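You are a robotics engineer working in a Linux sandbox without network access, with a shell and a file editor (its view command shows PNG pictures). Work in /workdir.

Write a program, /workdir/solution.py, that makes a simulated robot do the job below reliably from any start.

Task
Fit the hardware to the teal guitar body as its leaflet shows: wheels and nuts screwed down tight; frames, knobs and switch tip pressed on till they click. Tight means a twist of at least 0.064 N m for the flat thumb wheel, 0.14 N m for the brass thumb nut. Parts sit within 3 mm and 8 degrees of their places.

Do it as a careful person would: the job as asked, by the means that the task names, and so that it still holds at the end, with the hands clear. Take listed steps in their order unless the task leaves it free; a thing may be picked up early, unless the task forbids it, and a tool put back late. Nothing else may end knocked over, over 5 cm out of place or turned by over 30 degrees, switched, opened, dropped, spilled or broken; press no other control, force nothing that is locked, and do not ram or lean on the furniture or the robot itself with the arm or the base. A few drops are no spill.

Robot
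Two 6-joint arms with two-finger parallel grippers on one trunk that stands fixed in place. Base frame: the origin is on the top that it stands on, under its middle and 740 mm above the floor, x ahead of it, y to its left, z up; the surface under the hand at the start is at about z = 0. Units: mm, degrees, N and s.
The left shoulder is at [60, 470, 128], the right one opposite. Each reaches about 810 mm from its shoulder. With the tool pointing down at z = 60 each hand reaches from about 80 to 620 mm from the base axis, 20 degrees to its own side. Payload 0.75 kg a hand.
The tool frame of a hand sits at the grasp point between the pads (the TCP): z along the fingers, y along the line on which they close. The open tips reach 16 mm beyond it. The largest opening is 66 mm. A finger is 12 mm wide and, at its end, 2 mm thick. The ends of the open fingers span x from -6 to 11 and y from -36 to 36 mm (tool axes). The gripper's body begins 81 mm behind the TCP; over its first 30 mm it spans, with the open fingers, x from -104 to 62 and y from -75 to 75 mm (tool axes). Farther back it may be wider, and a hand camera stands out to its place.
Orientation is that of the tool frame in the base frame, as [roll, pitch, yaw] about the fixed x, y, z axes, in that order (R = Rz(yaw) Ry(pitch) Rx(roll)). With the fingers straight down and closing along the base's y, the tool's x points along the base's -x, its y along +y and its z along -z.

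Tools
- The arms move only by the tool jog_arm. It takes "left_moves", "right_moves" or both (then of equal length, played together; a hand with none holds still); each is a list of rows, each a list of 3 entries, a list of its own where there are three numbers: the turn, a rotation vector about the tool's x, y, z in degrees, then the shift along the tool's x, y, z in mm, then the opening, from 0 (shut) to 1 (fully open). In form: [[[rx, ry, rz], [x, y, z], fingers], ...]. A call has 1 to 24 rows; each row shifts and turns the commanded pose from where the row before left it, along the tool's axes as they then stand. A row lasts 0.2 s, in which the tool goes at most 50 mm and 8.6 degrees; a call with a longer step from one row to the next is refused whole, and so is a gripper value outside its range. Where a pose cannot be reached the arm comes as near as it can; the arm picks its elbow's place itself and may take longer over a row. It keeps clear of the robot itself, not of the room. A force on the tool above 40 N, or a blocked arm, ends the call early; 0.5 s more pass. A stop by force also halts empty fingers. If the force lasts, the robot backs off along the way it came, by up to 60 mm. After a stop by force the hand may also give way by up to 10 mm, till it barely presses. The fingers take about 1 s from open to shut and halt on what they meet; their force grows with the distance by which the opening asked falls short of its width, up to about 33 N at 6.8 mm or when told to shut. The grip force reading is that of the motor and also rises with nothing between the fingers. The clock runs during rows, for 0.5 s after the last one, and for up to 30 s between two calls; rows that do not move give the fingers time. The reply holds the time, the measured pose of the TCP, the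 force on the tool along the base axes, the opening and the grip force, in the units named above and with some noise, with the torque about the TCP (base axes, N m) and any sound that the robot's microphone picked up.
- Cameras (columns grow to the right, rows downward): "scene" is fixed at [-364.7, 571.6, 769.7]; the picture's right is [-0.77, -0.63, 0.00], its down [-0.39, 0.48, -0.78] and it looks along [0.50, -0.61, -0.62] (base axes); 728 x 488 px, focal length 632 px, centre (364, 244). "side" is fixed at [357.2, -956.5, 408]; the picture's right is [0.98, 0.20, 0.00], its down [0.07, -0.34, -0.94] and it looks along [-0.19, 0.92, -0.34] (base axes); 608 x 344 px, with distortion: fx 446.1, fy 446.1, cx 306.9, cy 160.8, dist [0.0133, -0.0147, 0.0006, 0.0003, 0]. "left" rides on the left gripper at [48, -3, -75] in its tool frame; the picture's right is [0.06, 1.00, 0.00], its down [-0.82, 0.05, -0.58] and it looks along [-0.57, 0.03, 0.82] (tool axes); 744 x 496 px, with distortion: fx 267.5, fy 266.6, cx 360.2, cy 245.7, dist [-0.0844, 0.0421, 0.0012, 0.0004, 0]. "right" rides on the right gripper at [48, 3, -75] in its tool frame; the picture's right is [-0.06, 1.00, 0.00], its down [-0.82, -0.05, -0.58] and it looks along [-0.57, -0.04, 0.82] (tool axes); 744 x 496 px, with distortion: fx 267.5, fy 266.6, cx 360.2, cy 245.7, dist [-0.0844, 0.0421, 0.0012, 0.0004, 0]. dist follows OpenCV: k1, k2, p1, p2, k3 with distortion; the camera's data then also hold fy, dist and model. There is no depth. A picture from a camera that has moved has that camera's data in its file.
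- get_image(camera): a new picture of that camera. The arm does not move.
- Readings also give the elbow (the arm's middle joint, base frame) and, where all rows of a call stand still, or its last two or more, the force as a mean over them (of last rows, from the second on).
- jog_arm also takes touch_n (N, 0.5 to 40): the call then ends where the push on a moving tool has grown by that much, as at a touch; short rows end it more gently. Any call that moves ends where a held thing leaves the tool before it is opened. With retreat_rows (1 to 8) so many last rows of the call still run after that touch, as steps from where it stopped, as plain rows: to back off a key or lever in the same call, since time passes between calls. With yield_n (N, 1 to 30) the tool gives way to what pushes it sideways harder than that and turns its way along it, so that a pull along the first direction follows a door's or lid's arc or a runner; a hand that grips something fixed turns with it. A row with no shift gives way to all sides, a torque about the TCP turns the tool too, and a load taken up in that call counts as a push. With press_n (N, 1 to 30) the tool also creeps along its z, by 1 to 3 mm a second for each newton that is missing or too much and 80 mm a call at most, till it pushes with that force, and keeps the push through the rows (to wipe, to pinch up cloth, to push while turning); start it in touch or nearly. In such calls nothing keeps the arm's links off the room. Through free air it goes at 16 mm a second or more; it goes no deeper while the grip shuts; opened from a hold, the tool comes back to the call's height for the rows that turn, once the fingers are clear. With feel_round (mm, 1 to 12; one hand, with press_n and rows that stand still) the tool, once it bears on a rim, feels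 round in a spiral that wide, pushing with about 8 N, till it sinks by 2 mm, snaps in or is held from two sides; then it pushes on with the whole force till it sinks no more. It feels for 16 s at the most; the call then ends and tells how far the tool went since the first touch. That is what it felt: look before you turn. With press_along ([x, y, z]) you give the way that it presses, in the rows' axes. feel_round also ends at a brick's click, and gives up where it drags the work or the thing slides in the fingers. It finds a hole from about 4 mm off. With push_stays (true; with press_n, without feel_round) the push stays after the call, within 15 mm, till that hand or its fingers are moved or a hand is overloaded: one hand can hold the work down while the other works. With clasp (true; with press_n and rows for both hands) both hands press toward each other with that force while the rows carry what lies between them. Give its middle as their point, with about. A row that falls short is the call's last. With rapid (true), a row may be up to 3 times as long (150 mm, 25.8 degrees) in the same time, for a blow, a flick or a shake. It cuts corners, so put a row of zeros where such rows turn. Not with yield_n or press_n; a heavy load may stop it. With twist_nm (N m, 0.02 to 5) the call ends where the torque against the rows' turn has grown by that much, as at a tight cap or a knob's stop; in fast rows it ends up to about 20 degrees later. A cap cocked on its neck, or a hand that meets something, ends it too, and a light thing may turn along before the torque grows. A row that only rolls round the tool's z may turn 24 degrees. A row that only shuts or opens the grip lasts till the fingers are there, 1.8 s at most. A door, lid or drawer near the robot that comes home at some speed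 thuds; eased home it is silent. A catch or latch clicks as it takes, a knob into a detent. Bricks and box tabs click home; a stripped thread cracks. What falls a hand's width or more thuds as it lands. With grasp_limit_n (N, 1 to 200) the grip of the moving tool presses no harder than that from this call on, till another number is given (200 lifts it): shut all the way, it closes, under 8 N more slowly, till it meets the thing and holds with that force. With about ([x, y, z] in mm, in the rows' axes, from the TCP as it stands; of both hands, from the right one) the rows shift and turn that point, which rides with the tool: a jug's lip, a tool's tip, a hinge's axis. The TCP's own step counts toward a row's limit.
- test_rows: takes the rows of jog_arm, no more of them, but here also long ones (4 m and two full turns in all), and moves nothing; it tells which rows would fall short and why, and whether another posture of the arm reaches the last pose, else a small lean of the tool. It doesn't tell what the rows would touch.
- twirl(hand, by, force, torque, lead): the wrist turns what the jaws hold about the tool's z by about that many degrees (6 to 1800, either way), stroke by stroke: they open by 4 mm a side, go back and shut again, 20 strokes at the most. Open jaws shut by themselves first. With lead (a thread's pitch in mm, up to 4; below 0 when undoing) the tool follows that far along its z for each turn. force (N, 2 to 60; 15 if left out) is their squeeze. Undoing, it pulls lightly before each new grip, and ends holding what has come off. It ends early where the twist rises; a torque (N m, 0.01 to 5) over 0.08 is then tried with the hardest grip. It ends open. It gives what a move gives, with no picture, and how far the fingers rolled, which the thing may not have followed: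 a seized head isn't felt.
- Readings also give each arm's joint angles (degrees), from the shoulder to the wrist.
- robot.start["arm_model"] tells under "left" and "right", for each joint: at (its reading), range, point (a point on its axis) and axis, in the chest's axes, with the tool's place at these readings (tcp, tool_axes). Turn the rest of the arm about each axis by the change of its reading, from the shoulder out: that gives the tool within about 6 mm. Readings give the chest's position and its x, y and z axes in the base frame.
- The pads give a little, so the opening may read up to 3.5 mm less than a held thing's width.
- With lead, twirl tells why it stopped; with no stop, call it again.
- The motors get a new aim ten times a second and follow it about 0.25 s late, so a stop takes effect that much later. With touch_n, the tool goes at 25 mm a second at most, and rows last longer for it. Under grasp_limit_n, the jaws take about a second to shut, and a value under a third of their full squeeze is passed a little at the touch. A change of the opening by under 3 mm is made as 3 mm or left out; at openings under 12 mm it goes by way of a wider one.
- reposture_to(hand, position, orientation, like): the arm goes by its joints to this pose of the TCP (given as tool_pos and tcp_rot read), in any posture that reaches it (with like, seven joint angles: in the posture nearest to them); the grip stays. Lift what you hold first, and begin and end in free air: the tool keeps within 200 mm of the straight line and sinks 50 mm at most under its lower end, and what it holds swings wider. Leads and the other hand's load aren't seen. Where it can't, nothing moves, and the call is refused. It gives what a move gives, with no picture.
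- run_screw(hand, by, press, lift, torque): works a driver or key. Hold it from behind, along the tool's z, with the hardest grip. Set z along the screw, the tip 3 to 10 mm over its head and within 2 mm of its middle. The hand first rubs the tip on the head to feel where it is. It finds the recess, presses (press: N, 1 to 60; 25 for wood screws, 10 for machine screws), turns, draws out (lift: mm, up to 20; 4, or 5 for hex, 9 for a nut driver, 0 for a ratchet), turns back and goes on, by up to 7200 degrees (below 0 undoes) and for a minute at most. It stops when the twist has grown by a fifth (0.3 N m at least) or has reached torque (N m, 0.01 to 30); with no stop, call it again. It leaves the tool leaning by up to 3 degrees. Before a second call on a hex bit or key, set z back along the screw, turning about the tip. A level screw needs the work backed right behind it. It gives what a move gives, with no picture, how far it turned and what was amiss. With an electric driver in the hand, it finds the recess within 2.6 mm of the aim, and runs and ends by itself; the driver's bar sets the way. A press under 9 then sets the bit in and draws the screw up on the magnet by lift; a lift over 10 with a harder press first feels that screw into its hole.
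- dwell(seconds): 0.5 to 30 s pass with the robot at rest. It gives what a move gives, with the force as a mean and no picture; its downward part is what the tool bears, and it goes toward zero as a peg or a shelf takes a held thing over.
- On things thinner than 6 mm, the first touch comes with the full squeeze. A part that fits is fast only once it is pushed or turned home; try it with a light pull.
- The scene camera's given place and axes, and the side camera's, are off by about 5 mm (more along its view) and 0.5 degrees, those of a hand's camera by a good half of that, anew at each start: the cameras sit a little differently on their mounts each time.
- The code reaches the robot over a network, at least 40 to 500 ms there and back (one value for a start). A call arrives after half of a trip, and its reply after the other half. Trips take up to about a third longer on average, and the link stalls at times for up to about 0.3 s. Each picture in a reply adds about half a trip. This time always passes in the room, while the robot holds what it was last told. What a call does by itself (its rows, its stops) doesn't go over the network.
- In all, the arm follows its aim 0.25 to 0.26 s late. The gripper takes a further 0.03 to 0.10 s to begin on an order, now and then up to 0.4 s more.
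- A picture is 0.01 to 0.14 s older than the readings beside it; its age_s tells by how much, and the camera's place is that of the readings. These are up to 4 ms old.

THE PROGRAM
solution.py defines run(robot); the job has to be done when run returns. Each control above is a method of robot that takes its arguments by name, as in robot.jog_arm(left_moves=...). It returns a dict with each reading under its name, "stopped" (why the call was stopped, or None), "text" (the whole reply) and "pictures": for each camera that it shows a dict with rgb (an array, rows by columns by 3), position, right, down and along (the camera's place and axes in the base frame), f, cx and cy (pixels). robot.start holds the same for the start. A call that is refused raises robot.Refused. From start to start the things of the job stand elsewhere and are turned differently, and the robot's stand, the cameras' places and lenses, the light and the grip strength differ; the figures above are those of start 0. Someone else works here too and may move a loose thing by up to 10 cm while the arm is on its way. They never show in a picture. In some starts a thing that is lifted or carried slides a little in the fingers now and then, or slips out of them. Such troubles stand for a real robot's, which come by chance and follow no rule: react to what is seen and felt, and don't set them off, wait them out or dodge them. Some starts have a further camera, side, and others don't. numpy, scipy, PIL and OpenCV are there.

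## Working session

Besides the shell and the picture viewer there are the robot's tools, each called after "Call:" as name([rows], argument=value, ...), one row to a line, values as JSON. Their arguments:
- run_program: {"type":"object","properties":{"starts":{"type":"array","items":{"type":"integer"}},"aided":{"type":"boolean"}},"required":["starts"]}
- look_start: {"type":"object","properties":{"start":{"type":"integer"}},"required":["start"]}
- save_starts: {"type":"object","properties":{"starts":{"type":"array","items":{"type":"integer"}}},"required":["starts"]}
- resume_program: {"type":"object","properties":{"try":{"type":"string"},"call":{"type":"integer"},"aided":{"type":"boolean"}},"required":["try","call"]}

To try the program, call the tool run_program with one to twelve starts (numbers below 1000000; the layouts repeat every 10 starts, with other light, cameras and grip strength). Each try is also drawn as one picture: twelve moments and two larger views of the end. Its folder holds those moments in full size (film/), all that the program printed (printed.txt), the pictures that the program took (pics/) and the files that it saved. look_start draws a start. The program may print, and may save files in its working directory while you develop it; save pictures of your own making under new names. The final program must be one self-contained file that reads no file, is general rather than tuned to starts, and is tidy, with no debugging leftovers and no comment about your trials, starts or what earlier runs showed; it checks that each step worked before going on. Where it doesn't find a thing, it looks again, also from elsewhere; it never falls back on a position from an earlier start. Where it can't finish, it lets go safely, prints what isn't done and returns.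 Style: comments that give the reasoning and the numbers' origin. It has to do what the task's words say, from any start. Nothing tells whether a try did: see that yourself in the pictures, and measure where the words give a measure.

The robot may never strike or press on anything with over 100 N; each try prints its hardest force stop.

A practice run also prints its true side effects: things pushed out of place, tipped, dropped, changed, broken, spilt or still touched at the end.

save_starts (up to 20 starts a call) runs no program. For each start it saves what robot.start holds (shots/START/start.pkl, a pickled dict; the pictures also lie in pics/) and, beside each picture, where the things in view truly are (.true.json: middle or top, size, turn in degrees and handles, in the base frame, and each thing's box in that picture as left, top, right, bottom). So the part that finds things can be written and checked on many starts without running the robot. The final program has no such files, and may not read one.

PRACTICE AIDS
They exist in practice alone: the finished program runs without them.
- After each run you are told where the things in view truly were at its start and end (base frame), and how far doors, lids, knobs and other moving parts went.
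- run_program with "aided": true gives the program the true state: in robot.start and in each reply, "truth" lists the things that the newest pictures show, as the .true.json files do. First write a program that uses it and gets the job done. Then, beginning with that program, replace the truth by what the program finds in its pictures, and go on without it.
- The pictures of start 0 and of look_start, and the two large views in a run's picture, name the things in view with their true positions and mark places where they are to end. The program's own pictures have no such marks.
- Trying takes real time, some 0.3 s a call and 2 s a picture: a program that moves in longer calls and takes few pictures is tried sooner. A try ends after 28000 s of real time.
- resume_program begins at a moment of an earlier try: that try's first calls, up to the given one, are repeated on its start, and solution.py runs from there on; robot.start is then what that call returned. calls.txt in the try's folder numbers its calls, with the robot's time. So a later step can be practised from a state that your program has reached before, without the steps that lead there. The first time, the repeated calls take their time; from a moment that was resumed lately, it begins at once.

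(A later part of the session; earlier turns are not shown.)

Call:
run_program(starts=[107,110,111,112,113,117,123,127], aided=true)

```text
start 107: the program ran to its end; ended at 1439 s after 1110 calls; force stops 0; side effects: none; picture: runs/029_start107/film.png
truly, at the start (base frame, mm): silver pickup middle [244.0, 285.0, 17.0], turned -107.0 degrees; black pickup middle [29.0, 142.0, 17.0], turned -146.0 degrees; silver bridge middle [254.0, -284.0, 7.0], turned -100.0 degrees; black tailpiece middle [256.0, -332.0, 6.0], turned -89.0 degrees; black switch ring middle [453.0, 262.0, 16.0], turned -96.0 degrees; white pickguard middle [463.0, 366.0, 16.0], turned -96.0 degrees; cream pickup frame middle [352.0, 229.0, 5.0], turned -86.0 degrees; cream pickup frame middle [336.0, 323.0, 5.0], turned -174.0 degrees; flat thumb wheel middle [377.0, -333.0, 15.0], turned -80.0 degrees; brass thumb nut middle [72.0, -223.0, 6.0], turned 127.0 degrees; flat thumb wheel middle [432.0, -324.0, 15.0], turned -80.0 degrees; brass thumb nut middle [423.0, -446.0, 12.0], turned -120.0 degrees; gold guitar knob middle [546.0, -351.0, 8.0], turned -14.0 degrees; gold guitar knob middle [268.0, -444.0, 8.0], turned -33.0 degrees; black guitar knob middle [151.0, -120.0, 8.0], turned 11.0 degrees; black guitar knob middle [189.0, -380.0, 8.0], turned -100.0 degrees
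truly, at the end (base frame, mm): silver pickup middle [340.0, 27.0, 41.0], turned -91.0 degrees; black pickup middle [338.0, -59.0, 41.0], turned 91.0 degrees; silver bridge middle [337.0, -106.0, 59.0], turned -90.0 degrees; black tailpiece middle [337.0, -154.0, 51.0], turned -90.0 degrees; black switch ring middle [430.0, 96.0, 44.0], turned -52.0 degrees; white pickguard middle [264.0, 42.0, 51.0], turned -91.0 degrees; cream pickup frame middle [339.0, 27.0, 47.0], turned -91.0 degrees; cream pickup frame middle [338.0, -59.0, 47.0], turned 92.0 degrees; flat thumb wheel middle [375.0, -106.0, 49.0], turned -69.0 degrees; brass thumb nut middle [379.0, -154.0, 63.0], turned 156.0 degrees; flat thumb wheel middle [301.0, -105.0, 49.0], turned -53.0 degrees; brass thumb nut middle [297.0, -153.0, 63.0], turned -68.0 degrees; gold guitar knob middle [248.0, -49.0, 52.0], turned 91.0 degrees; gold guitar knob middle [228.0, -95.0, 52.0], turned 28.0 degrees; black guitar knob middle [231.0, -144.0, 52.0], turned 86.0 degrees; black guitar knob middle [254.0, -189.0, 52.0], turned -68.0 degrees

start 110: the program ran to its end; ended at 1582 s after 1167 calls; force stops 0; side effects: none; picture: runs/029_start110/film.png
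truly, at the start (base frame, mm): silver pickup middle [85.0, 195.0, 17.0], turned 68.0 degrees; black pickup middle [299.0, 231.0, 17.0], turned -29.0 degrees; silver bridge middle [535.0, -346.0, 7.0], turned 93.0 degrees; black tailpiece middle [77.0, -309.0, 6.0], turned -106.0 degrees; black switch ring middle [432.0, 236.0, 16.0], turned -91.0 degrees; white pickguard middle [432.0, 341.0, 16.0], turned -91.0 degrees; cream pickup frame middle [195.0, 278.0, 5.0], turned -61.0 degrees; cream pickup frame middle [315.0, 328.0, 5.0], turned -68.0 degrees; flat thumb wheel middle [363.0, -298.0, 15.0], turned -94.0 degrees; brass thumb nut middle [266.0, -422.0, 6.0], turned -98.0 degrees; flat thumb wheel middle [418.0, -302.0, 15.0], turned -94.0 degrees; brass thumb nut middle [332.0, -426.0, 12.0], turned 137.0 degrees; gold guitar knob middle [191.0, -454.0, 8.0], turned -104.0 degrees; gold guitar knob middle [245.0, -258.0, 8.0], turned -179.0 degrees; black guitar knob middle [138.0, -103.0, 8.0], turned 57.0 degrees; black guitar knob middle [520.0, -270.0, 8.0], turned 73.0 degrees
truly, at the end (base frame, mm): silver pickup middle [338.0, 25.0, 41.0], turned -91.0 degrees; black pickup middle [336.0, -61.0, 41.0], turned -90.0 degrees; silver bridge middle [334.0, -107.0, 59.0], turned 89.0 degrees; black tailpiece middle [333.0, -155.0, 51.0], turned -91.0 degrees; black switch ring middle [429.0, 93.0, 44.0], turned -47.0 degrees; white pickguard middle [262.0, 42.0, 51.0], turned -92.0 degrees; cream pickup frame middle [336.0, -61.0, 47.0], turned 91.0 degrees; cream pickup frame middle [338.0, 25.0, 47.0], turned -91.0 degrees; flat thumb wheel middle [372.0, -108.0, 49.0], turned -80.0 degrees; brass thumb nut middle [375.0, -156.0, 63.0], turned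 -87.0 degrees; flat thumb wheel middle [298.0, -106.0, 49.0], turned -62.0 degrees; brass thumb nut middle [293.0, -154.0, 63.0], turned 162.0 degrees; gold guitar knob middle [225.0, -94.0, 52.0], turned -19.0 degrees; gold guitar knob middle [246.0, -49.0, 52.0], turned 180.0 degrees; black guitar knob middle [250.0, -189.0, 52.0], turned 130.0 degrees; black guitar knob middle [227.0, -143.0, 52.0], turned 117.0 degrees

start 111: the program ran to its end; ended at 1765 s after 1262 calls; force stops 0; side effects: none; picture: runs/029_start111/film.png
truly, at the start (base frame, mm): silver pickup middle [317.0, 229.0, 17.0], turned -28.0 degrees; black pickup middle [203.0, 268.0, 17.0], turned -9.0 degrees; silver bridge middle [135.0, -21.0, 7.0], turned 168.0 degrees; black tailpiece middle [255.0, -274.0, 6.0], turned -74.0 degrees; black switch ring middle [450.0, 240.0, 16.0], turned -90.0 degrees; white pickguard middle [449.0, 345.0, 16.0], turned -90.0 degrees; cream pickup frame middle [558.0, 315.0, 5.0], turned 170.0 degrees; cream pickup frame middle [294.0, 336.0, 5.0], turned -142.0 degrees; flat thumb wheel middle [355.0, -311.0, 15.0], turned -92.0 degrees; brass thumb nut middle [544.0, -247.0, 6.0], turned -36.0 degrees; flat thumb wheel middle [410.0, -313.0, 15.0], turned -92.0 degrees; brass thumb nut middle [72.0, -254.0, 6.0], turned 99.0 degrees; gold guitar knob middle [604.0, -350.0, 8.0], turned -155.0 degrees; gold guitar knob middle [47.0, -192.0, 8.0], turned -124.0 degrees; black guitar knob middle [133.0, -267.0, 8.0], turned -155.0 degrees; black guitar knob middle [521.0, -364.0, 8.0], turned -93.0 degrees
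truly, at the end (base frame, mm): silver pickup middle [339.0, 27.0, 41.0], turned 90.0 degrees; black pickup middle [339.0, -58.0, 41.0], turned -89.0 degrees; silver bridge middle [339.0, -105.0, 59.0], turned -90.0 degrees; black tailpiece middle [339.0, -153.0, 51.0], turned -90.0 degrees; black switch ring middle [430.0, 97.0, 44.0], turned -44.0 degrees; white pickguard middle [264.0, 42.0, 51.0], turned -90.0 degrees; cream pickup frame middle [340.0, -58.0, 47.0], turned -88.0 degrees; cream pickup frame middle [340.0, 28.0, 47.0], turned -90.0 degrees; flat thumb wheel middle [376.0, -104.0, 49.0], turned -73.0 degrees; brass thumb nut middle [380.0, -152.0, 63.0], turned 84.0 degrees; flat thumb wheel middle [302.0, -104.0, 49.0], turned -49.0 degrees; brass thumb nut middle [298.0, -152.0, 63.0], turned 144.0 degrees; gold guitar knob middle [250.0, -48.0, 52.0], turned 70.0 degrees; gold guitar knob middle [229.0, -94.0, 52.0], turned -47.0 degrees; black guitar knob middle [256.0, -188.0, 52.0], turned -170.0 degrees; black guitar knob middle [232.0, -143.0, 52.0], turned -47.0 degrees

start 112: the program ran to its end; ended at 1563 s after 1245 calls; force stops 0; side effects: none; picture: runs/029_start112/film.png
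truly, at the start (base frame, mm): silver pickup middle [120.0, 267.0, 17.0], turned -97.0 degrees; black pickup middle [390.0, 264.0, 17.0], turned 2.0 degrees; silver bridge middle [71.0, -316.0, 7.0], turned -71.0 degrees; black tailpiece middle [250.0, -329.0, 6.0], turned -86.0 degrees; black switch ring middle [496.0, 251.0, 16.0], turned -88.0 degrees; white pickguard middle [490.0, 356.0, 16.0], turned -88.0 degrees; cream pickup frame middle [109.0, -3.0, 5.0], turned -113.0 degrees; cream pickup frame middle [276.0, 237.0, 5.0], turned -67.0 degrees; flat thumb wheel middle [365.0, -305.0, 15.0], turned -90.0 degrees; brass thumb nut middle [328.0, -373.0, 6.0], turned 16.0 degrees; flat thumb wheel middle [420.0, -305.0, 15.0], turned -90.0 degrees; brass thumb nut middle [180.0, -263.0, 6.0], turned -74.0 degrees; gold guitar knob middle [520.0, -454.0, 8.0], turned 127.0 degrees; gold guitar knob middle [136.0, -186.0, 8.0], turned -154.0 degrees; black guitar knob middle [545.0, -349.0, 8.0], turned 35.0 degrees; black guitar knob middle [183.0, -383.0, 8.0], turned 148.0 degrees
truly, at the end (base frame, mm): silver pickup middle [340.0, 27.0, 41.0], turned -90.0 degrees; black pickup middle [338.0, -58.0, 41.0], turned -90.0 degrees; silver bridge middle [338.0, -105.0, 59.0], turned -90.0 degrees; black tailpiece middle [338.0, -153.0, 51.0], turned -91.0 degrees; black switch ring middle [429.0, 97.0, 44.0], turned -23.0 degrees; white pickguard middle [264.0, 42.0, 51.0], turned -91.0 degrees; cream pickup frame middle [339.0, -59.0, 47.0], turned -90.0 degrees; cream pickup frame middle [339.0, 27.0, 47.0], turned -90.0 degrees; flat thumb wheel middle [376.0, -105.0, 49.0], turned -68.0 degrees; brass thumb nut middle [379.0, -153.0, 63.0], turned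 15.0 degrees; flat thumb wheel middle [302.0, -104.0, 49.0], turned -54.0 degrees; brass thumb nut middle [297.0, -152.0, 63.0], turned -92.0 degrees; gold guitar knob middle [249.0, -48.0, 52.0], turned -174.0 degrees; gold guitar knob middle [229.0, -94.0, 52.0], turned -35.0 degrees; black guitar knob middle [231.0, -143.0, 52.0], turned 79.0 degrees; black guitar knob middle [255.0, -188.0, 52.0], turned 119.0 degrees

start 113: the program ran to its end; ended at 1536 s after 1142 calls; force stops 0; side effects: none; picture: runs/029_start113/film.png
truly, at the start (base frame, mm): silver pickup middle [136.0, 221.0, 17.0], turned -84.0 degrees; black pickup middle [259.0, 302.0, 17.0], turned -7.0 degrees; silver bridge middle [537.0, -322.0, 7.0], turned -69.0 degrees; black tailpiece middle [242.0, -353.0, 6.0], turned -96.0 degrees; black switch ring middle [434.0, 235.0, 16.0], turned -93.0 degrees; white pickguard middle [438.0, 340.0, 16.0], turned -93.0 degrees; cream pickup frame middle [345.0, 242.0, 5.0], turned -91.0 degrees; cream pickup frame middle [566.0, 279.0, 5.0], turned 84.0 degrees; flat thumb wheel middle [365.0, -305.0, 15.0], turned -90.0 degrees; brass thumb nut middle [283.0, -399.0, 6.0], turned 103.0 degrees; flat thumb wheel middle [420.0, -305.0, 15.0], turned -90.0 degrees; brass thumb nut middle [231.0, -453.0, 6.0], turned 74.0 degrees; gold guitar knob middle [133.0, -142.0, 8.0], turned 61.0 degrees; gold guitar knob middle [291.0, -302.0, 8.0], turned -88.0 degrees; black guitar knob middle [9.0, -281.0, 8.0], turned -73.0 degrees; black guitar knob middle [36.0, -175.0, 8.0], turned -143.0 degrees
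truly, at the end (base frame, mm): silver pickup middle [338.0, 23.0, 41.0], turned -92.0 degrees; black pickup middle [335.0, -62.0, 41.0], turned -91.0 degrees; silver bridge middle [333.0, -109.0, 59.0], turned -92.0 degrees; black tailpiece middle [332.0, -157.0, 51.0], turned -92.0 degrees; black switch ring middle [430.0, 91.0, 44.0], turned -52.0 degrees; white pickguard middle [263.0, 40.0, 51.0], turned -92.0 degrees; cream pickup frame middle [338.0, 24.0, 47.0], turned -92.0 degrees; cream pickup frame middle [335.0, -62.0, 47.0], turned 89.0 degrees; flat thumb wheel middle [371.0, -109.0, 49.0], turned -70.0 degrees; brass thumb nut middle [291.0, -155.0, 63.0], turned 111.0 degrees; flat thumb wheel middle [297.0, -107.0, 49.0], turned -57.0 degrees; brass thumb nut middle [373.0, -158.0, 63.0], turned 96.0 degrees; gold guitar knob middle [224.0, -95.0, 52.0], turned 146.0 degrees; gold guitar knob middle [245.0, -49.0, 52.0], turned -60.0 degrees; black guitar knob middle [248.0, -190.0, 52.0], turned -29.0 degrees; black guitar knob middle [225.0, -144.0, 52.0], turned -88.0 degrees

start 117: the program ran to its end; ended at 1729 s after 1093 calls; force stops 0; side effects: none; picture: runs/029_start117/film.png
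truly, at the start (base frame, mm): silver pickup middle [244.0, 285.0, 17.0], turned -107.0 degrees; black pickup middle [29.0, 142.0, 17.0], turned -146.0 degrees; silver bridge middle [254.0, -284.0, 7.0], turned -100.0 degrees; black tailpiece middle [256.0, -332.0, 6.0], turned -89.0 degrees; black switch ring middle [453.0, 262.0, 16.0], turned -96.0 degrees; white pickguard middle [463.0, 366.0, 16.0], turned -96.0 degrees; cream pickup frame middle [352.0, 229.0, 5.0], turned -86.0 degrees; cream pickup frame middle [336.0, 323.0, 5.0], turned -174.0 degrees; flat thumb wheel middle [377.0, -333.0, 15.0], turned -80.0 degrees; brass thumb nut middle [72.0, -223.0, 6.0], turned 127.0 degrees; flat thumb wheel middle [432.0, -324.0, 15.0], turned -80.0 degrees; brass thumb nut middle [423.0, -446.0, 12.0], turned -120.0 degrees; gold guitar knob middle [546.0, -351.0, 8.0], turned -14.0 degrees; gold guitar knob middle [268.0, -444.0, 8.0], turned -33.0 degrees; black guitar knob middle [151.0, -120.0, 8.0], turned 11.0 degrees; black guitar knob middle [189.0, -380.0, 8.0], turned -100.0 degrees
truly, at the end (base frame, mm): silver pickup middle [337.0, 24.0, 41.0], turned -90.0 degrees; black pickup middle [336.0, -62.0, 41.0], turned 90.0 degrees; silver bridge middle [336.0, -109.0, 59.0], turned -91.0 degrees; black tailpiece middle [334.0, -156.0, 51.0], turned -91.0 degrees; black switch ring middle [428.0, 92.0, 44.0], turned -53.0 degrees; white pickguard middle [262.0, 39.0, 51.0], turned -92.0 degrees; cream pickup frame middle [337.0, 24.0, 47.0], turned -90.0 degrees; cream pickup frame middle [336.0, -62.0, 47.0], turned 91.0 degrees; flat thumb wheel middle [373.0, -109.0, 49.0], turned -69.0 degrees; brass thumb nut middle [376.0, -157.0, 63.0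], turned 176.0 degrees; flat thumb wheel middle [299.0, -108.0, 49.0], turned -53.0 degrees; brass thumb nut middle [294.0, -156.0, 63.0], turned -72.0 degrees; gold guitar knob middle [246.0, -51.0, 52.0], turned 60.0 degrees; gold guitar knob middle [226.0, -97.0, 52.0], turned 42.0 degrees; black guitar knob middle [228.0, -146.0, 52.0], turned 88.0 degrees; black guitar knob middle [252.0, -191.0, 52.0], turned -69.0 degrees

start 123: the program ran to its end; ended at 1609 s after 1095 calls; force stops 0; side effects: none; picture: runs/029_start123/film.png
truly, at the start (base frame, mm): silver pickup middle [136.0, 221.0, 17.0], turned -84.0 degrees; black pickup middle [259.0, 302.0, 17.0], turned -7.0 degrees; silver bridge middle [537.0, -322.0, 7.0], turned -69.0 degrees; black tailpiece middle [242.0, -353.0, 6.0], turned -96.0 degrees; black switch ring middle [435.0, 235.0, 16.0], turned -93.0 degrees; white pickguard middle [438.0, 340.0, 16.0], turned -93.0 degrees; cream pickup frame middle [345.0, 242.0, 5.0], turned -91.0 degrees; cream pickup frame middle [566.0, 279.0, 5.0], turned 84.0 degrees; flat thumb wheel middle [365.0, -305.0, 15.0], turned -90.0 degrees; brass thumb nut middle [283.0, -399.0, 6.0], turned 103.0 degrees; flat thumb wheel middle [420.0, -305.0, 15.0], turned -90.0 degrees; brass thumb nut middle [231.0, -453.0, 6.0], turned 74.0 degrees; gold guitar knob middle [133.0, -142.0, 8.0], turned 61.0 degrees; gold guitar knob middle [291.0, -302.0, 8.0], turned -88.0 degrees; black guitar knob middle [9.0, -281.0, 8.0], turned -73.0 degrees; black guitar knob middle [36.0, -175.0, 8.0], turned -143.0 degrees
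truly, at the end (base frame, mm): silver pickup middle [339.0, 28.0, 41.0], turned -90.0 degrees; black pickup middle [339.0, -58.0, 41.0], turned -89.0 degrees; silver bridge middle [338.0, -104.0, 59.0], turned -90.0 degrees; black tailpiece middle [338.0, -153.0, 51.0], turned -90.0 degrees; black switch ring middle [430.0, 98.0, 44.0], turned -49.0 degrees; white pickguard middle [264.0, 42.0, 51.0], turned -91.0 degrees; cream pickup frame middle [339.0, -58.0, 47.0], turned 91.0 degrees; cream pickup frame middle [340.0, 28.0, 47.0], turned 90.0 degrees; flat thumb wheel middle [376.0, -105.0, 49.0], turned -71.0 degrees; brass thumb nut middle [298.0, -152.0, 63.0], turned 127.0 degrees; flat thumb wheel middle [302.0, -104.0, 49.0], turned -53.0 degrees; brass thumb nut middle [380.0, -153.0, 63.0], turned 92.0 degrees; gold guitar knob middle [229.0, -94.0, 52.0], turned 150.0 degrees; gold guitar knob middle [249.0, -48.0, 52.0], turned -58.0 degrees; black guitar knob middle [256.0, -188.0, 52.0], turned -57.0 degrees; black guitar knob middle [232.0, -143.0, 52.0], turned -98.0 degrees

start 127: the program ran to its end; ended at 1525 s after 1109 calls; force stops 0; side effects: none; picture: runs/029_start127/film.png
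truly, at the start (base frame, mm): silver pickup middle [244.0, 285.0, 17.0], turned -107.0 degrees; black pickup middle [29.0, 142.0, 17.0], turned -146.0 degrees; silver bridge middle [254.0, -284.0, 7.0], turned -100.0 degrees; black tailpiece middle [256.0, -332.0, 6.0], turned -89.0 degrees; black switch ring middle [454.0, 262.0, 16.0], turned -96.0 degrees; white pickguard middle [463.0, 366.0, 16.0], turned -96.0 degrees; cream pickup frame middle [352.0, 229.0, 5.0], turned -86.0 degrees; cream pickup frame middle [336.0, 322.0, 5.0], turned -174.0 degrees; flat thumb wheel middle [377.0, -333.0, 15.0], turned -80.0 degrees; brass thumb nut middle [72.0, -223.0, 6.0], turned 127.0 degrees; flat thumb wheel middle [431.0, -324.0, 15.0], turned -80.0 degrees; brass thumb nut middle [423.0, -447.0, 12.0], turned -120.0 degrees; gold guitar knob middle [546.0, -351.0, 8.0], turned -14.0 degrees; gold guitar knob middle [268.0, -444.0, 8.0], turned -33.0 degrees; black guitar knob middle [151.0, -120.0, 8.0], turned 11.0 degrees; black guitar knob middle [188.0, -380.0, 8.0], turned -100.0 degrees
truly, at the end (base frame, mm): silver pickup middle [340.0, 27.0, 41.0], turned -90.0 degrees; black pickup middle [339.0, -59.0, 41.0], turned 91.0 degrees; silver bridge middle [339.0, -105.0, 59.0], turned -90.0 degrees; black tailpiece middle [340.0, -154.0, 51.0], turned -90.0 degrees; black switch ring middle [430.0, 97.0, 44.0], turned -52.0 degrees; white pickguard middle [264.0, 42.0, 51.0], turned -90.0 degrees; cream pickup frame middle [340.0, 27.0, 47.0], turned -90.0 degrees; cream pickup frame middle [340.0, -59.0, 47.0], turned 93.0 degrees; flat thumb wheel middle [377.0, -105.0, 49.0], turned -68.0 degrees; brass thumb nut middle [381.0, -153.0, 63.0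], turned 177.0 degrees; flat thumb wheel middle [303.0, -105.0, 49.0], turned -51.0 degrees; brass thumb nut middle [299.0, -153.0, 63.0], turned -88.0 degrees; gold guitar knob middle [250.0, -49.0, 52.0], turned 77.0 degrees; gold guitar knob middle [230.0, -95.0, 52.0], turned 28.0 degrees; black guitar knob middle [233.0, -144.0, 52.0], turned 87.0 degrees; black guitar knob middle [257.0, -189.0, 52.0], turned -68.0 degrees
```

```bash
cd /workdir; cat tmp/s.sh; for d in runs/029_start*; do echo $d; cat $d/printed.txt | head -5; grep -E "TROUBLE|=====|seek" $d/notes.txt | awk '/=====/{s=$0; next} {print "   " s " -> " $0}' | cut -c1-200; done
```

```text
#!/bin/bash
# compact per-step summary: s.sh RUN
python3 - "$@" <<'P'
import sys,re,glob
for d in sorted(glob.glob(f'/workdir/runs/{sys.argv[1]}*')):
    out=[]; cur=None; L=open(d+'/notes.txt').read().split('\n')
    for l in L:
        m=re.match(r'\[(\d+)\] +(.*)',l)
        if not m:
            if 'Error' in l or 'Trouble:' in l: out.append(' !!'+l[:150])
            continue
        n,t=m.groups(); w=t.split()
        if w[0]=='=====': out.append(f' |{w[1]}' if w[1]!=cur else ''); cur=w[1]
        elif w[0]=='TROUBLE': out.append(f' @{n}!{re.sub(r"stopped in row .*?: ","",t[8:])[:28]}!')
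        elif w[0] in('felt','reset','seek','shoved'): out.append({'felt':'f','reset':'r','seek':'s','shoved':'V'}[w[0]])
        elif t.startswith('put down'): out.append('P')
        elif w[0]=='missing' and w[1]!='[]': out.append(' '+t)
        elif w[0]=='real': out.append(' '+t)
        elif w[0]=='REFUSED': out.append(' REFUSED')
    print(d.split('/')[-1]+':'+''.join(out))
P
runs/029_start107
   [165] ===== 1 black pickup   -> [198] seek black pickup ['(109.2 241.9 0.5|0.1 -0.1 66.8)'] T[341.0, 29.0] yaw -90.0 tilt 0 z [24.0, 58.0] T[110.0, 243.0] yaw -114.0 tilt 0 z [0.0, 34.0]
   [961] ===== 13 black knob   -> [984] seek black knob ['(193.6 -379.9 0.1|-0.1 0.0 -0.0)', '(152.5 -119.3 0.1|-0.1 0.0 -0.0)'] T[546.0, -351.0] yaw -14.0 tilt 0 z [0.0, 16.0] T[268.0, -444.0] yaw -3
runs/029_start110
   [444] ===== 6 tailpiece   -> [490] seek tailpiece ['(111.8 -280.8 -0.0|-0.0 0.1 93.1)'] T[115.0, -280.0] yaw -86.0 tilt 0 z [0.0, 12.0]
   [849] ===== 12 switch tip   -> [954] TROUBLE it did not go onto its place
   [956] ===== 12 switch tip held  -> [971] TROUBLE it did not go onto its place
   [973] ===== 12 switch tip held  -> [987] TROUBLE it did not go onto its place
   [989] ===== 12 switch tip held  -> [1005] TROUBLE the grip does not suit the place
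runs/029_start111
   [431] ===== 6 tailpiece   -> [451] seek tailpiece ['(231.4 -343.0 -0.3|-0.1 -0.1 112.8)'] T[225.0, -343.0] yaw -68.0 tilt 0 z [0.0, 12.0]
   [482] ===== 7 bridge   -> [513] seek bridge ['(169.1 -4.1 -0.4|-0.0 0.1 16.5)'] T[165.0, -3.0] yaw -164.0 tilt 0 z [0.0, 14.0]
   [673] ===== 9 thumb nut   -> [768] seek thumb nut ['(549.3 -241.0 0.0|0.1 -0.0 -0.0)'] T[544.0, -247.0] yaw -36.0 tilt 0 z [0.0, 12.0] T[299.0, -152.0] yaw 144.0 tilt 0 z [57.0, 69.0]
   [979] ===== 12 switch tip   -> [1084] TROUBLE it did not go onto its place
runs/029_start112
   [165] ===== 1 black pickup   -> [180] TROUBLE stopped in row 5 (left hand): the held thing left the tool
   [184] ===== 1 black pickup   -> [199] seek black pickup ['(378.0 256.5 0.3|0.2 0.2 173.5)'] T[341.0, 28.0] yaw -90.0 tilt 0 z [24.0, 58.0] T[378.0, 258.0] yaw -7.0 tilt 0 z [0.0, 34.0]
   [835] ===== 12 switch tip   -> [932] seek switch tip [] 
   [835] ===== 12 switch tip   -> [1012] seek switch tip ['(248.3 -281.3 6.2|90.0 -0.0 -107.9)'] 
runs/029_start113
   [811] ===== 12 switch tip   -> [844] seek switch tip ['(286.2 -392.3 6.2|90.0 -0.0 -152.6)'] 
   [811] ===== 12 switch tip   -> [862] seek switch tip ['(284.1 -393.1 6.2|90.0 0.0 -166.3)'] 
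runs/029_start117
   [169] ===== 1 black pickup   -> [204] seek black pickup ['(109.1 241.2 -0.2|0.1 0.2 65.0)'] T[339.0, 29.0] yaw -90.0 tilt 0 z [24.0, 58.0] T[111.0, 240.0] yaw -116.0 tilt 0 z [0.0, 34.0]
runs/029_start123
   [166] ===== 1 black pickup   -> [184] seek black pickup ['(312.6 359.9 1.0|0.2 -0.1 172.4)'] T[339.0, 29.0] yaw -90.0 tilt 0 z [24.0, 58.0] T[307.0, 366.0] yaw -7.0 tilt 0 z [0.0, 34.0]
   [797] ===== 12 switch tip   -> [829] seek switch tip ['(282.6 -393.4 6.2|90.0 0.0 -166.2)'] 
runs/029_start127
   [169] ===== 1 black pickup   -> [204] seek black pickup ['(111.1 241.5 0.2|0.1 -0.1 63.6)'] T[341.0, 29.0] yaw -90.0 tilt 0 z [24.0, 58.0] T[112.0, 242.0] yaw -117.0 tilt 0 z [0.0, 34.0]
   [854] ===== 12 switch tip   -> [963] TROUBLE it did not go onto its place
```

View /workdir/runs/029_start107/film.png

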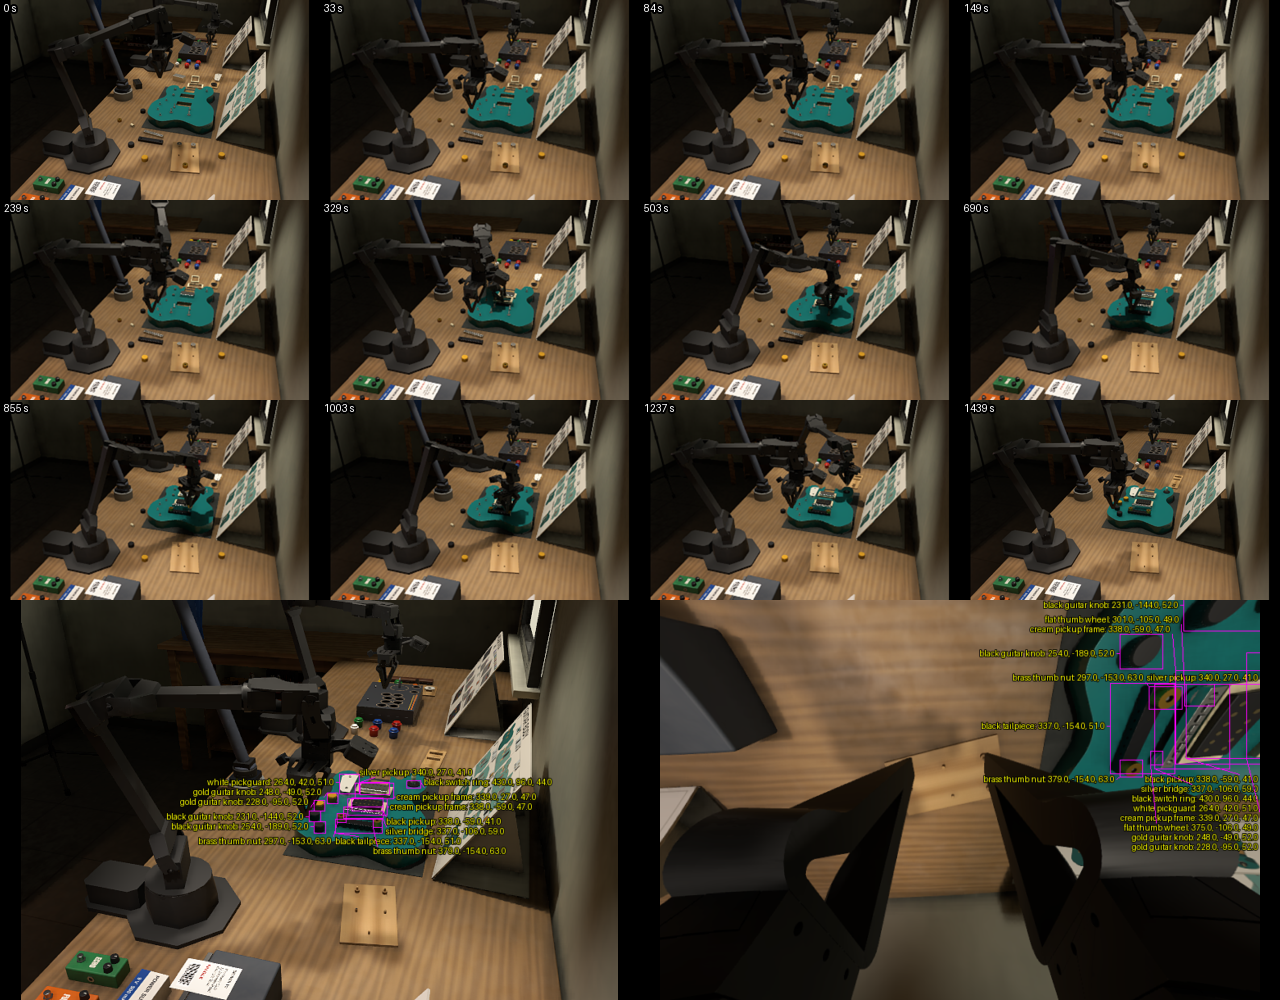

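```bash
cd /workdir; sed -n '/===== 12/,/===== 13/p' runs/029_start110/notes.txt | cut -c1-210
```

```text
[849] ===== 12 switch tip  
[850] plan switch tip right 20.2 (210.9 -311.8 6.2|90.0 0.0 -120.9) tool (204.0 -307.7 18.7|0.0 -0.0 -30.9) regrip (515.2 -410.9 6.3|90.0 0.0 -30.0)
[853] spot (-0.56 -1.43 -0.53|-0.12 1.10 0.00) z -1.5 1.0 39 
[856] spot (0.06 -0.21 -0.31|-0.11 0.20 0.00) z -1.7 1.1 40 
[860] at grip [ 0.24 -0.14  0.08]
[861] shut 11.5 [-0.27 -0.37 -0.71]
[863] in hand (-0.08 -0.06 0.08|-0.00 0.10 -0.03) 1.0 21 w 11.5
[865] in hand (0.02 -0.05 0.03|-0.00 -0.08 -0.06) 0.95 21 w 11.5
[869]     lower 7.0 [ 0.01  0.9  -0.59] [ 1.1 -0.3  1.7]
[871]     lower 7.0 [-0.06  1.05 -2.05] [ 2.14 -0.08  9.88]
[873]     lower 7.0 [ 0.03  0.02 -2.07] [ 1.63 -0.07 10.05]
[873] put down (515.2 -410.9 6.3|90.0 0.0 -30.0) sunk 2.1
[877] plan switch tip right 16.8 (515.2 -409.8 6.3|90.0 0.0 -30.0) tool (506.0 -425.8 19.0|0.0 -50.0 60.0) regrip (450.0 -420.0 0.0|0.0 0.0 -75.0)
[879] spot (0.97 -1.36 -1.31|-0.08 -0.22 0.00) z -1.3 1.05 44 
[882] spot (-0.08 0.98 1.50|-0.15 0.08 0.00) z -0.4 1.04 60 
[887] at grip [-0.45 -0.29 -0.18]
[888] shut 11.2 [-0.87 -0.18 -0.57]
[890] in hand (0.45 -0.02 0.26|-0.07 0.38 -0.06) 0.88 33 w 11.2
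[893] in hand (0.58 -0.00 -0.07|0.14 0.26 0.11) 0.94 34 w 11.2
[897]     lower 7.0 [-0.14  0.23 -0.12] [1.6 0.1 4.5]
[899]     lower 7.0 [-0.16  0.25 -0.33] [ 3.09 -0.19 13.82]
[899] put down (450.0 -420.0 0.0|0.0 0.0 -75.0) sunk 0.3
[903] plan switch tip right 5.9 (449.8 -419.8 0.0|0.0 0.0 -75.0) tool (455.7 -418.2 22.0|0.0 15.0 15.0) regrip (150.0 0.0 0.0|0.0 0.0 -105.0)
[905] spot (0.45 -0.90 -0.29|0.02 0.05 -0.00) z -0.3 0.8 49 
[908] spot (-0.07 -0.05 -0.18|0.01 0.01 0.00) z -0.5 0.92 49 
[912] at grip [ 0.06 -0.69  0.52]
[913] shut 11.2 [-0.06 -0.8   0.34]
[915] in hand (0.04 -0.04 -0.26|-0.12 -0.67 -0.03) 0.8 30 w 11.2
[917] in hand (-0.02 -0.03 -0.13|-0.03 -0.03 -0.01) 1.0 30 w 11.2
[921]     lower 7.0 [-1.09 -0.21 -0.33] [1.  1.  7.5]
[923]     lower 7.0 [-1.11 -0.14 -0.45] [-1.65  1.37 10.56]
[923] put down (150.0 0.0 0.0|0.0 0.0 -105.0) sunk 0.4
[927]   < test_rows left hand would fall short: row 11, 12, 13 (row 11: the arm would meet the other arm; short by 48.0 mm and 2.0 degrees; no clear posture reaches the last pose from here)
[927] plan switch tip left 1.8 (148.9 -0.1 0.0|0.0 0.0 -105.0) tool (154.7 1.4 22.0|-0.0 15.0 15.0) fit 
[930] spot (-0.36 -0.06 -0.22|0.12 -0.01 -0.00) z -0.2 0.76 48 
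[933] spot (0.17 0.00 -0.02|-0.02 -0.02 0.00) z -0.3 0.85 49 
[937] at grip [ 0.22 -0.29  0.14]
[938] shut 11.5 [ 0.35  0.28 -2.29]
[942] in hand (-0.32 0.04 0.20|-0.01 -0.09 -0.00) 0.83 30 w 11.5
[942]   body (0.59 0.97 -0.16|-0.00 0.17 -0.00) 0.93 167
[944] in hand (-0.21 0.02 -0.11|-0.02 -0.04 -0.00) 0.8 60 w 11.5
[944]   body (-0.01 -0.18 -0.19|0.06 0.23 0.03) 0.93 118
[946] in hand (-0.15 0.01 -0.26|0.02 -0.00 0.00) 0.79 90 w 11.5
[946]   body (-0.16 0.04 0.02|0.04 0.13 -0.01) 0.91 120
[948] hover [-0.73  0.12  2.38]
[950]     lower 7.0 [ 0.57 -0.73  0.04] [-1.05  4.5   9.14]
[952]     lower 7.0 [ 1.14 -0.85 -0.05] [0.68 2.06 9.99]
[953]   <  press_n=5 feel_round=3 press_along=[-0.25 -0.01  0.97] the left went: [-4.9, 4.0, 0.1]
[954] reset [-0.01  0.    0.  ] [-1.4  1.4  8.6]
[954] felt [-4.29  2.85 -0.09] [-1.4  1.4  8.6]
[954] lowered [-4.29  2.85 -0.09] of 10.3 
[954] TROUBLE it did not go onto its place
[956] ===== 12 switch tip held 
[958] in hand (0.12 0.03 -0.42|-0.05 0.34 -0.01) 0.73 30 w 11.5
[958]   body (0.21 -0.01 -0.18|0.01 0.31 -0.04) 0.95 139
[960] in hand (0.10 0.01 -0.35|-0.05 0.32 -0.01) 0.75 60 w 11.5
[960]   body (-0.26 0.08 0.13|0.04 0.29 0.02) 0.91 123
[962] in hand (0.09 0.01 -0.28|-0.03 0.35 -0.01) 0.78 90 w 11.5
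[962]   body (0.53 -0.05 -0.04|0.04 0.25 0.02) 0.91 120
[963] hover [-0.71 -0.4   3.7 ]
[965]     lower 7.0 [ 0.94 -1.34 -0.12] [ 0.5 -2.3  6.3]
[967]     lower 7.0 [ 0.33 -1.09 -0.06] [ 3.35 -1.41  8.48]
[968]   <  press_n=5 feel_round=3 press_along=[-0.23 -0.03  0.97] the left went: [1.6, -2.3, 0.0]
[969] reset [ 0.22 -0.21 -0.  ] [-1.7  0.9  6.5]
[969] felt [ 1.88 -3.63 -0.17] [-1.7  0.9  6.5]
[971]     lower 7.0 [ 0.15 -0.09 -0.52] [ 2.96 -1.5  18.49]
[971] lowered [ 2.03 -3.72 -0.52] of 10.3 
[971] TROUBLE it did not go onto its place
[973] ===== 12 switch tip held 
[975] in hand (0.08 0.00 -0.33|0.11 0.40 0.03) 0.7 30 w 11.5
[975]   body (-0.15 -0.12 -0.17|0.01 0.40 -0.03) 0.95 148
[977] in hand (0.06 0.01 -0.29|0.09 0.36 0.02) 0.67 60 w 11.5
[977]   body (0.17 -0.11 -0.10|0.03 0.18 0.04) 0.91 133
[979] in hand (0.07 0.01 -0.25|0.11 0.40 0.03) 0.69 90 w 11.5
[979]   body (0.13 -0.05 -0.75|0.05 0.31 0.01) 0.9 118
[982] hover [-0.4  -0.04  4.46]
[984]     lower 7.0 [ 0.11 -0.31  1.14] [ 4.45 -2.7  11.85]
[986]     lower 7.0 [-1.01 -0.9   1.15] [-0.23  3.06  9.65]
[987]   <  press_n=5 feel_round=3 press_along=[-0.23 -0.02  0.97] the left went: [-5.0, 3.8, -4.7] | row 10: sank [cmd=meas]
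[987] felt [-6.64  3.17 -3.77] [-2.18  2.26  7.68]
[987] lowered [-6.64  3.17 -3.77] of 10.3 
[987] TROUBLE it did not go onto its place
[989] ===== 12 switch tip held 
[990] in hand (-0.11 -0.00 0.51|0.05 0.15 0.01) 0.73 30 w 11.5
[992] in hand (0.04 0.01 -0.42|0.06 -0.34 0.02) 0.9 30 w 11.5
[996]     lower 3.2 [ 0.3  -0.06  2.17] [0.4 0.  3.1]
[999]     lower 3.2 [ 0.27 -0.14  0.6 ] [-0.21  0.73  9.64]
[1002]     lower 3.2 [ 0.27 -0.14  0.6 ] [-1.3   0.34  6.93]
[1002] put down (270.0 420.0 0.0|0.0 0.0 -105.0) sunk -0.6
[1005] TROUBLE the grip does not suit the place
[1007] ===== 12 switch tip  
[1008] plan switch tip left 0.4 (270.3 419.9 0.0|0.0 0.0 -105.0) tool (273.2 419.1 23.2|0.0 0.0 -15.0) fit 
[1010] spot (-0.00 -2.51 -0.17|0.17 0.07 -0.00) z -0.2 1.07 56 
[1013] spot (0.01 0.41 0.29|0.04 0.09 -0.00) z 0.1 0.98 57 
[1017] at grip [ 0.41  0.04 -0.14]
[1018] shut 11.5 [ 0.09  0.25 -0.64]
[1021] in hand (0.08 0.00 1.33|-0.02 -0.04 0.00) 0.7 33 w 11.5
[1021]   body (-1.19 -0.38 -0.44|0.34 -0.12 0.28) 0.79 151
[1023] in hand (0.49 0.08 -0.29|0.19 0.23 0.00) 0.69 64 w 11.5
[1023]   body (-0.13 0.18 -0.30|0.10 -0.04 -0.13) 0.81 131
[1025] in hand (0.46 0.11 -0.31|0.20 0.25 0.01) 0.67 96 w 11.5
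[1025]   body (-0.03 -0.24 0.10|-0.26 0.01 -0.05) 0.82 130
[1028] hover [-0.48 -0.42  5.78]
[1029]     lower 7.0 [-0.54 -0.39 -0.08] [ 1.3 -0.5  4.4]
[1032]     lower 7.0 [-0.79  0.64 -2.55] [ 1.7  -1.32  8.14]
[1033]     lower 7.0 [ 0.38 -0.15 -6.69] [ 4.7 -4.6 10.8]
[1035]   <  heard: snap
[1036]     lower 7.0 [ -0.     0.08 -10.79] [ 4.75 -4.45  9.96]
[1038]     lower 7.0 [  0.03   0.04 -10.8 ] [-0.68  1.07  6.73]
[1038] lowered [ -0.39   0.61 -10.8 ] of 10.3 
[1041] ===== 13 black knob  
```

```bash
cd /workdir; cat src/5_arm.py | sed -n 1,300p
```

```text
# ---------------------------------------------------------------- arms

# Link lengths and joint ranges are those of robot.start["arm_model"].  The first joint's range
# is narrower: test_rows reports the robot's own body in the way beyond 76 degrees.
UPPER_ARM, ELBOW_OFFSET, FOREARM, HAND = 300.0, 59.55, 300.0, 199.7
JOINT_AXES = (2, 1, 1, 0, 1, 0)
JOINT_RANGES = np.array([(-76, -104, 14, -175, 5, -175), (76, 70, 178, 175, 126, 175)]) * DEG
LINKS = [np.eye(4), np.eye(4), shift(ELBOW_OFFSET, 0, UPPER_ARM) @ turn(1, -np.pi / 2),
         shift(FOREARM), np.eye(4), np.eye(4)]
FLANGE = shift(HAND) @ turn(1, np.pi / 2)
# Friction lets each joint trail its aim by about this much (measured by turning back).
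FRICTION = np.array([0.25, 0.5, 0.45, 0.15, 0.2, 0.2]) * DEG
# Motor torque for each radian that a joint trails its aim, in N mm (from the force readings).
STIFFNESS = np.array([43, 265, 227, 10.4, 37, 10.4]) * 1000
FULL_OPENING = 66.0
PAD = np.array([3.0, 0.0, 12.2])   # the middle of the fingertips' gripping faces, in tool axes
SAG = 2.0                          # a hand that is shaken loose settles this far below its aim


class Trouble(Exception):
    """A step did not work; the message says what was seen or felt."""

    weight = 1   # how many attempts it uses up


class Stuck(Trouble):
    """All that the program knows has been tried, so that going on is of little use."""

    weight = 5


class NoWay(Trouble):
    """The hand cannot get to where it is wanted; nothing has moved."""


def between(A, B, count):
    """Poses on the straight way from A to B, without A."""
    spin = to_vector(inv(A) @ B)[3:]
    return [pose((A @ from_vector(np.r_[0, 0, 0, s * spin]))[:3, :3],
                 A[:3, 3] + s * (B[:3, 3] - A[:3, 3])) for s in np.arange(1, count + 1) / count]


class Arm:
    """One arm with its camera.

    The motors' readings are off from the true angles by offsets, which the Survey finds.
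    Poses that go in and out of this class are true ones.  q holds the angles as read, and
    aim the angles of the commanded pose, which no reading tells and which is kept track of.
    """

    def __init__(self, robot, side, sounds):
        self.robot, self.side = robot, side
        self.sounds = sounds   # what the microphone has picked up, whichever arm moved
        start = robot.start
        self.shoulder = np.add(start["arm_model"][side]["point"][1], start["chest position"])
        self.offsets = np.zeros(6)
        self.opening = FULL_OPENING
        self.take_readings(robot.dwell(seconds=0.5))
        self.aim = self.q
        self.mount = self.told_mount = inv(self.tool) @ Picture(self.snap()).told

    def frames(self, q):
        """The frames of the six joints, then the tool's."""
        frames = [shift(*self.shoulder)]
        for link, axis, angle in zip(LINKS, JOINT_AXES, q):
            frames.append(frames[-1] @ link @ turn(axis, angle))
        return frames[1:] + [frames[-1] @ FLANGE]

    def forward(self, q):
        return self.frames(q)[-1]

    def inverse(self, T):
        """Joint angles with the elbow up, for a pose or an array of poses.

        Beyond its reach the arm is stretched toward the pose, with the elbow out of its range.
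        """
        x, y, z, tool = (T[..., :3, i] for i in range(4))
        wrist = tool - HAND * z - self.shoulder
        upper, bend = np.hypot(UPPER_ARM, ELBOW_OFFSET), np.arctan2(ELBOW_OFFSET, UPPER_ARM)
        d = np.clip(norm(wrist, axis=-1), 10, upper + FOREARM - 1e-6)
        at_shoulder = np.arccos((upper ** 2 + d ** 2 - FOREARM ** 2) / (2 * upper * d))
        at_elbow = np.arccos((upper ** 2 + FOREARM ** 2 - d ** 2) / (2 * upper * FOREARM))
        q1 = np.arctan2(wrist[..., 1], wrist[..., 0])
        q2 = np.arctan2(norm(wrist[..., :2], axis=-1), wrist[..., 2]) - at_shoulder - bend
        q3 = np.pi - at_elbow + bend
        dip = q2 + q3 - np.pi / 2
        ahead = np.stack([np.cos(q1) * np.cos(dip), np.sin(q1) * np.cos(dip), -np.sin(dip)], -1)
        aside = np.stack([-np.sin(q1), np.cos(q1), 0 * q1], -1)
        under = np.cross(aside, ahead)
        return np.stack([q1, q2, q3, np.arctan2((aside * z).sum(-1), (under * z).sum(-1)),
                         np.arccos((ahead * z).sum(-1).clip(-1, 1)),
                         np.arctan2((ahead * y).sum(-1), -(ahead * x).sum(-1))], -1)

    def angles(self, T):
        """The readings at which the tool is truly at T."""
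        return self.inverse(T) - self.offsets

    def reaches(self, T, margin=1 * DEG):
        q = self.angles(T)
        return np.all((q > JOINT_RANGES[0] + margin) & (q < JOINT_RANGES[1] - margin), axis=-1)

    @property
    def tool(self):
        return self.forward(self.q + self.offsets)

    def take_readings(self, reply):
        read = {key[len(self.side) + 1:]: value for key, value in reply.items()
                if key.startswith(self.side + "_")}
        rotation = Rotation.from_euler("xyz", read["tcp_rot"], degrees=True).as_matrix()
        self.q = self.inverse(pose(rotation, read["tool_pos"]))
        self.width = read["width"]
        self.force = np.array(read.get("mean force", read["force"]))
        self.twist = -np.dot(read["moment"], rotation[:, 2])
        self.stopped = reply["stopped"]
        self.sounds += [str(reply["heard"])] if reply.get("heard") else []

    def rows(self, aims):
        """Rows that take the commanded pose from the first of these angles through the others."""
        poses = [self.forward(aim) for aim in aims]
        steps = [to_vector(inv(A) @ B) for A, B in zip(poses, poses[1:])]
        return [[list(s[3:] / DEG), list(s[:3]), self.opening / FULL_OPENING] for s in steps]

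    def send(self, rows, aim, **options):
        """One call, which ends at aim unless it is stopped; a stop that was not asked for raises."""
        try:
            reply = self.robot.jog_arm(**{self.side + "_moves": rows}, **options)
        except self.robot.Refused as refusal:
            raise Trouble(f"a move was refused ({refusal})") from None
        self.take_readings(reply)
        self.aim = self.q if self.stopped else aim
        if self.stopped and (set(options) <= {"about"} or "left the tool" in self.stopped):
            raise Trouble(self.stopped.split(";")[0])
        if "out of reach" in reply["text"]:
            self.reset()
            raise Trouble("the arm cannot get there")

    def reset(self):
        """Command the pose that the arm has, when it is no longer known what is commanded."""
        T = self.forward(self.q)
        orientation = Rotation.from_matrix(T[:3, :3]).as_euler("xyz", degrees=True)
        before = self.tool   #D
        try:
            self.take_readings(self.robot.reposture_to(
                hand=self.side, position=list(T[:3, 3]), orientation=list(orientation),
                like=list(np.insert(self.q / DEG, 2, 0))))
        except self.robot.Refused:
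            self.send(self.rows([self.aim] * 9), self.aim, yield_n=1)
        note('reset', self.miss(before), self.force)   #D
        self.aim = self.q

    def split(self, a, b, pace):
        """Even steps from the angles a to b, of at most pace mm and 7.5 degrees at the tool."""
        rows = np.array([row[:2] for row in self.rows(np.linspace(a, b, 2 + int(np.abs(b - a).max() * 6)))])
        count = len(rows) * (norm(rows, axis=2) / (7.5, pace)).max()
        return list(np.linspace(a, b, int(count) + 2)[1:])

    def play(self, aims, rest=1, pace=42.0):
        steps = [self.aim]
        for aim in aims:
            steps += self.split(steps[-1], aim, pace)
        steps += steps[-1:] * rest
        for first in range(0, len(steps) - 1, 24):
            piece = steps[first:first + 25]
            self.send(self.rows(piece), piece[-1])

    def follow(self, poses, touching=False, pace=42.0):
        """Go through the poses, with all joints turning evenly from one to the next.

        A joint that turns back stands still till its aim has crossed the friction, so the
        aim is put ahead of it; only by a part for small turns, or the arm hunts to and fro.
        """
        aims, q, lead = [], self.q, self.aim - self.q
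        for goal in map(self.angles, poses):
            lead = np.clip(lead + 2 * (goal - q), -FRICTION, FRICTION)
            aims.append(goal + lead)
            q = goal
        self.play(aims, pace=pace)
        if not touching:
            # In free air no joint trails by more than its friction, which corrects the record.
            resting = np.clip(self.aim - self.q, -FRICTION, FRICTION)
            self.aim = self.q + np.where(np.abs(lead) < FRICTION, resting, lead)

    def line(self, T, pace=20.0, start=None):
        start = self.tool if start is None else start
        return between(start, T, int(norm(T[:3, 3] - start[:3, 3]) / pace) + 1)

    def move(self, T, pace=20.0, touching=False):
        self.follow(self.line(T, pace), touching)

    def miss(self, T):
        """Where the fingertips are, from where they would be at T (base axes)."""
        return apply(self.tool, PAD) - apply(T, PAD)

    def ease(self, T, heights=(14, 7, 0), tolerance=(1.3, 1.3, 1.3), run_up=16):
        """Come down to T in steps.

        A joint at rest breaks loose with a jump of 0.2 to 0.4 degrees, so nudging to and fro
        is no use.  Steps in one direction keep the joints sliding, each makes up for the
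        last one's miss, and a poor landing is tried again from above.
        """
        def check(height):
            if self.miss(T)[2] > height + 3 and self.force[2] > 8:
                raise Trouble("the hand met something on its way down")

        for height in heights:
            self.move(shift(z=height) @ T)
            check(height)
        for slack in (1, 1.25, 1.5):
            if norm(self.miss(T) / tolerance) < slack:
                break
            self.follow([shift(z=run_up * h) @ T for h in (0.5, 1, 1, 0.67, 0.33, 0)])
            check(0)

    def levers(self, T):
        """How the fingertips move for a turn of each joint (one row for each)."""
        frames = np.array(self.frames(self.inverse(T)))
        return np.cross(frames[range(6), :3, JOINT_AXES], apply(T, PAD) - frames[:6, :3, 3])

    def push(self, T, force):
        """Bear straight down with this force on what holds the fingertips at about T.

        The joints are unequally soft, so a pose commanded straight below would also push
        sideways, hard enough to slide the guitar.  Here each joint gets just its own share.
        """
        lead = -force * self.levers(T)[:, 2] / STIFFNESS
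        self.play([self.angles(shift(z=SAG) @ T) + lead + np.clip(lead, -FRICTION, FRICTION)], rest=3, pace=6)

    def relax(self):
        """Aim at where the arm is, so that it neither pushes nor springs when the fingers open."""
        self.play([self.angles(shift(z=SAG) @ self.tool)], pace=10)

    def tug(self):
        """Pull up too lightly to shift the guitar; whether the hand comes free."""
        start = self.tool
        for force in (4, 7):
            self.push(start, -force)
            note('pull', force, self.miss(start), self.force)   #D
            if self.miss(start)[2] > 1.5:
                return True
            if self.force[2] < -6:
                break
        self.relax()
        return False

    def lower(self, T, depth):
        """Sink along the vertical through T, to depth below it or till the hand bears on something.

        Returns how far below T it got.
        """
        levers = self.levers(T)
        stiffness = inv(levers.T @ (levers / STIFFNESS[:, None]))
        step = np.clip(9 / norm(stiffness[:, 2]), 2.5, 7)   # makes about 9 N if it is blocked
        sunk = -self.miss(T)[2]
        while sunk < depth:
            before = sunk
            # Friction can swallow a step or a push, so they grow till the reading shows that the
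            # hand bears.  Only then is it a push, which in free air would swing the hand aside.
            for steps in (1, 1.7, 2.4):
                self.move(shift(z=-before - steps * step) @ T, touching=True)
                if -self.miss(T)[2] > before + step / 2 or self.force[2] > 5:
                    break
            for force in (7, 10, 13):
                if -self.miss(T)[2] > before + step / 2 or (force > 7 and self.force[2] > 6.5):
                    break
                self.push(self.tool, force)
            sunk = -self.miss(T)[2]
            note('    lower %.1f' % step, self.miss(T), self.force)   #D
            if sunk < before + 1.2 or norm(self.miss(T)[:2]) > 4:   # it rests, or it slides off something
                break
            if sunk > 2:
                T = shift(*self.miss(T)[:2]) @ T
        return sunk

    def feel(self):
        """Rub a held part round on the rim that it rests on, so that it finds the hole."""
        self.send(self.rows([self.aim] * 11), self.aim, press_n=5, feel_round=3,
                  press_along=list(-self.tool[2, :3]))
        if not self.stopped:    # a search that runs out leaves the command a centimetre off
            self.reset()

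    def roll(self, angle, x, **options):
        """Turn about the line along the fingers that lies at this tool x; False if stopped."""
        count = int(abs(angle) * max(1 / (24 * DEG), abs(x) / 1.8)) + 1   # a quick roll may shift 2 mm a row
        rows = [[[0, 0, step / DEG], [0, 0, 0], self.opening / FULL_OPENING]
                for step in [angle / count] * count + [0]]
        aim = self.inverse(self.forward(self.aim) @ shift(x) @ turn(2, angle) @ shift(-x))
        self.send(rows, aim, about=[x, 0, 0], **options)
        return not self.stopped

    def set_fingers(self, opening):
        self.opening = float(np.clip(opening, 0, FULL_OPENING))
        self.play([], rest=2 + int(abs(self.opening - self.width) / 12))

    def allows(self, T):
        """Whether the arm can come down to T, and a little farther, without meeting the robot itself."""
        over = shift(z=30) @ T
        way = [self.aim, *np.linspace(self.angles(shift(z=20) @ self.tool), self.angles(over), 12),
               self.angles(shift(z=-5) @ T)]
```

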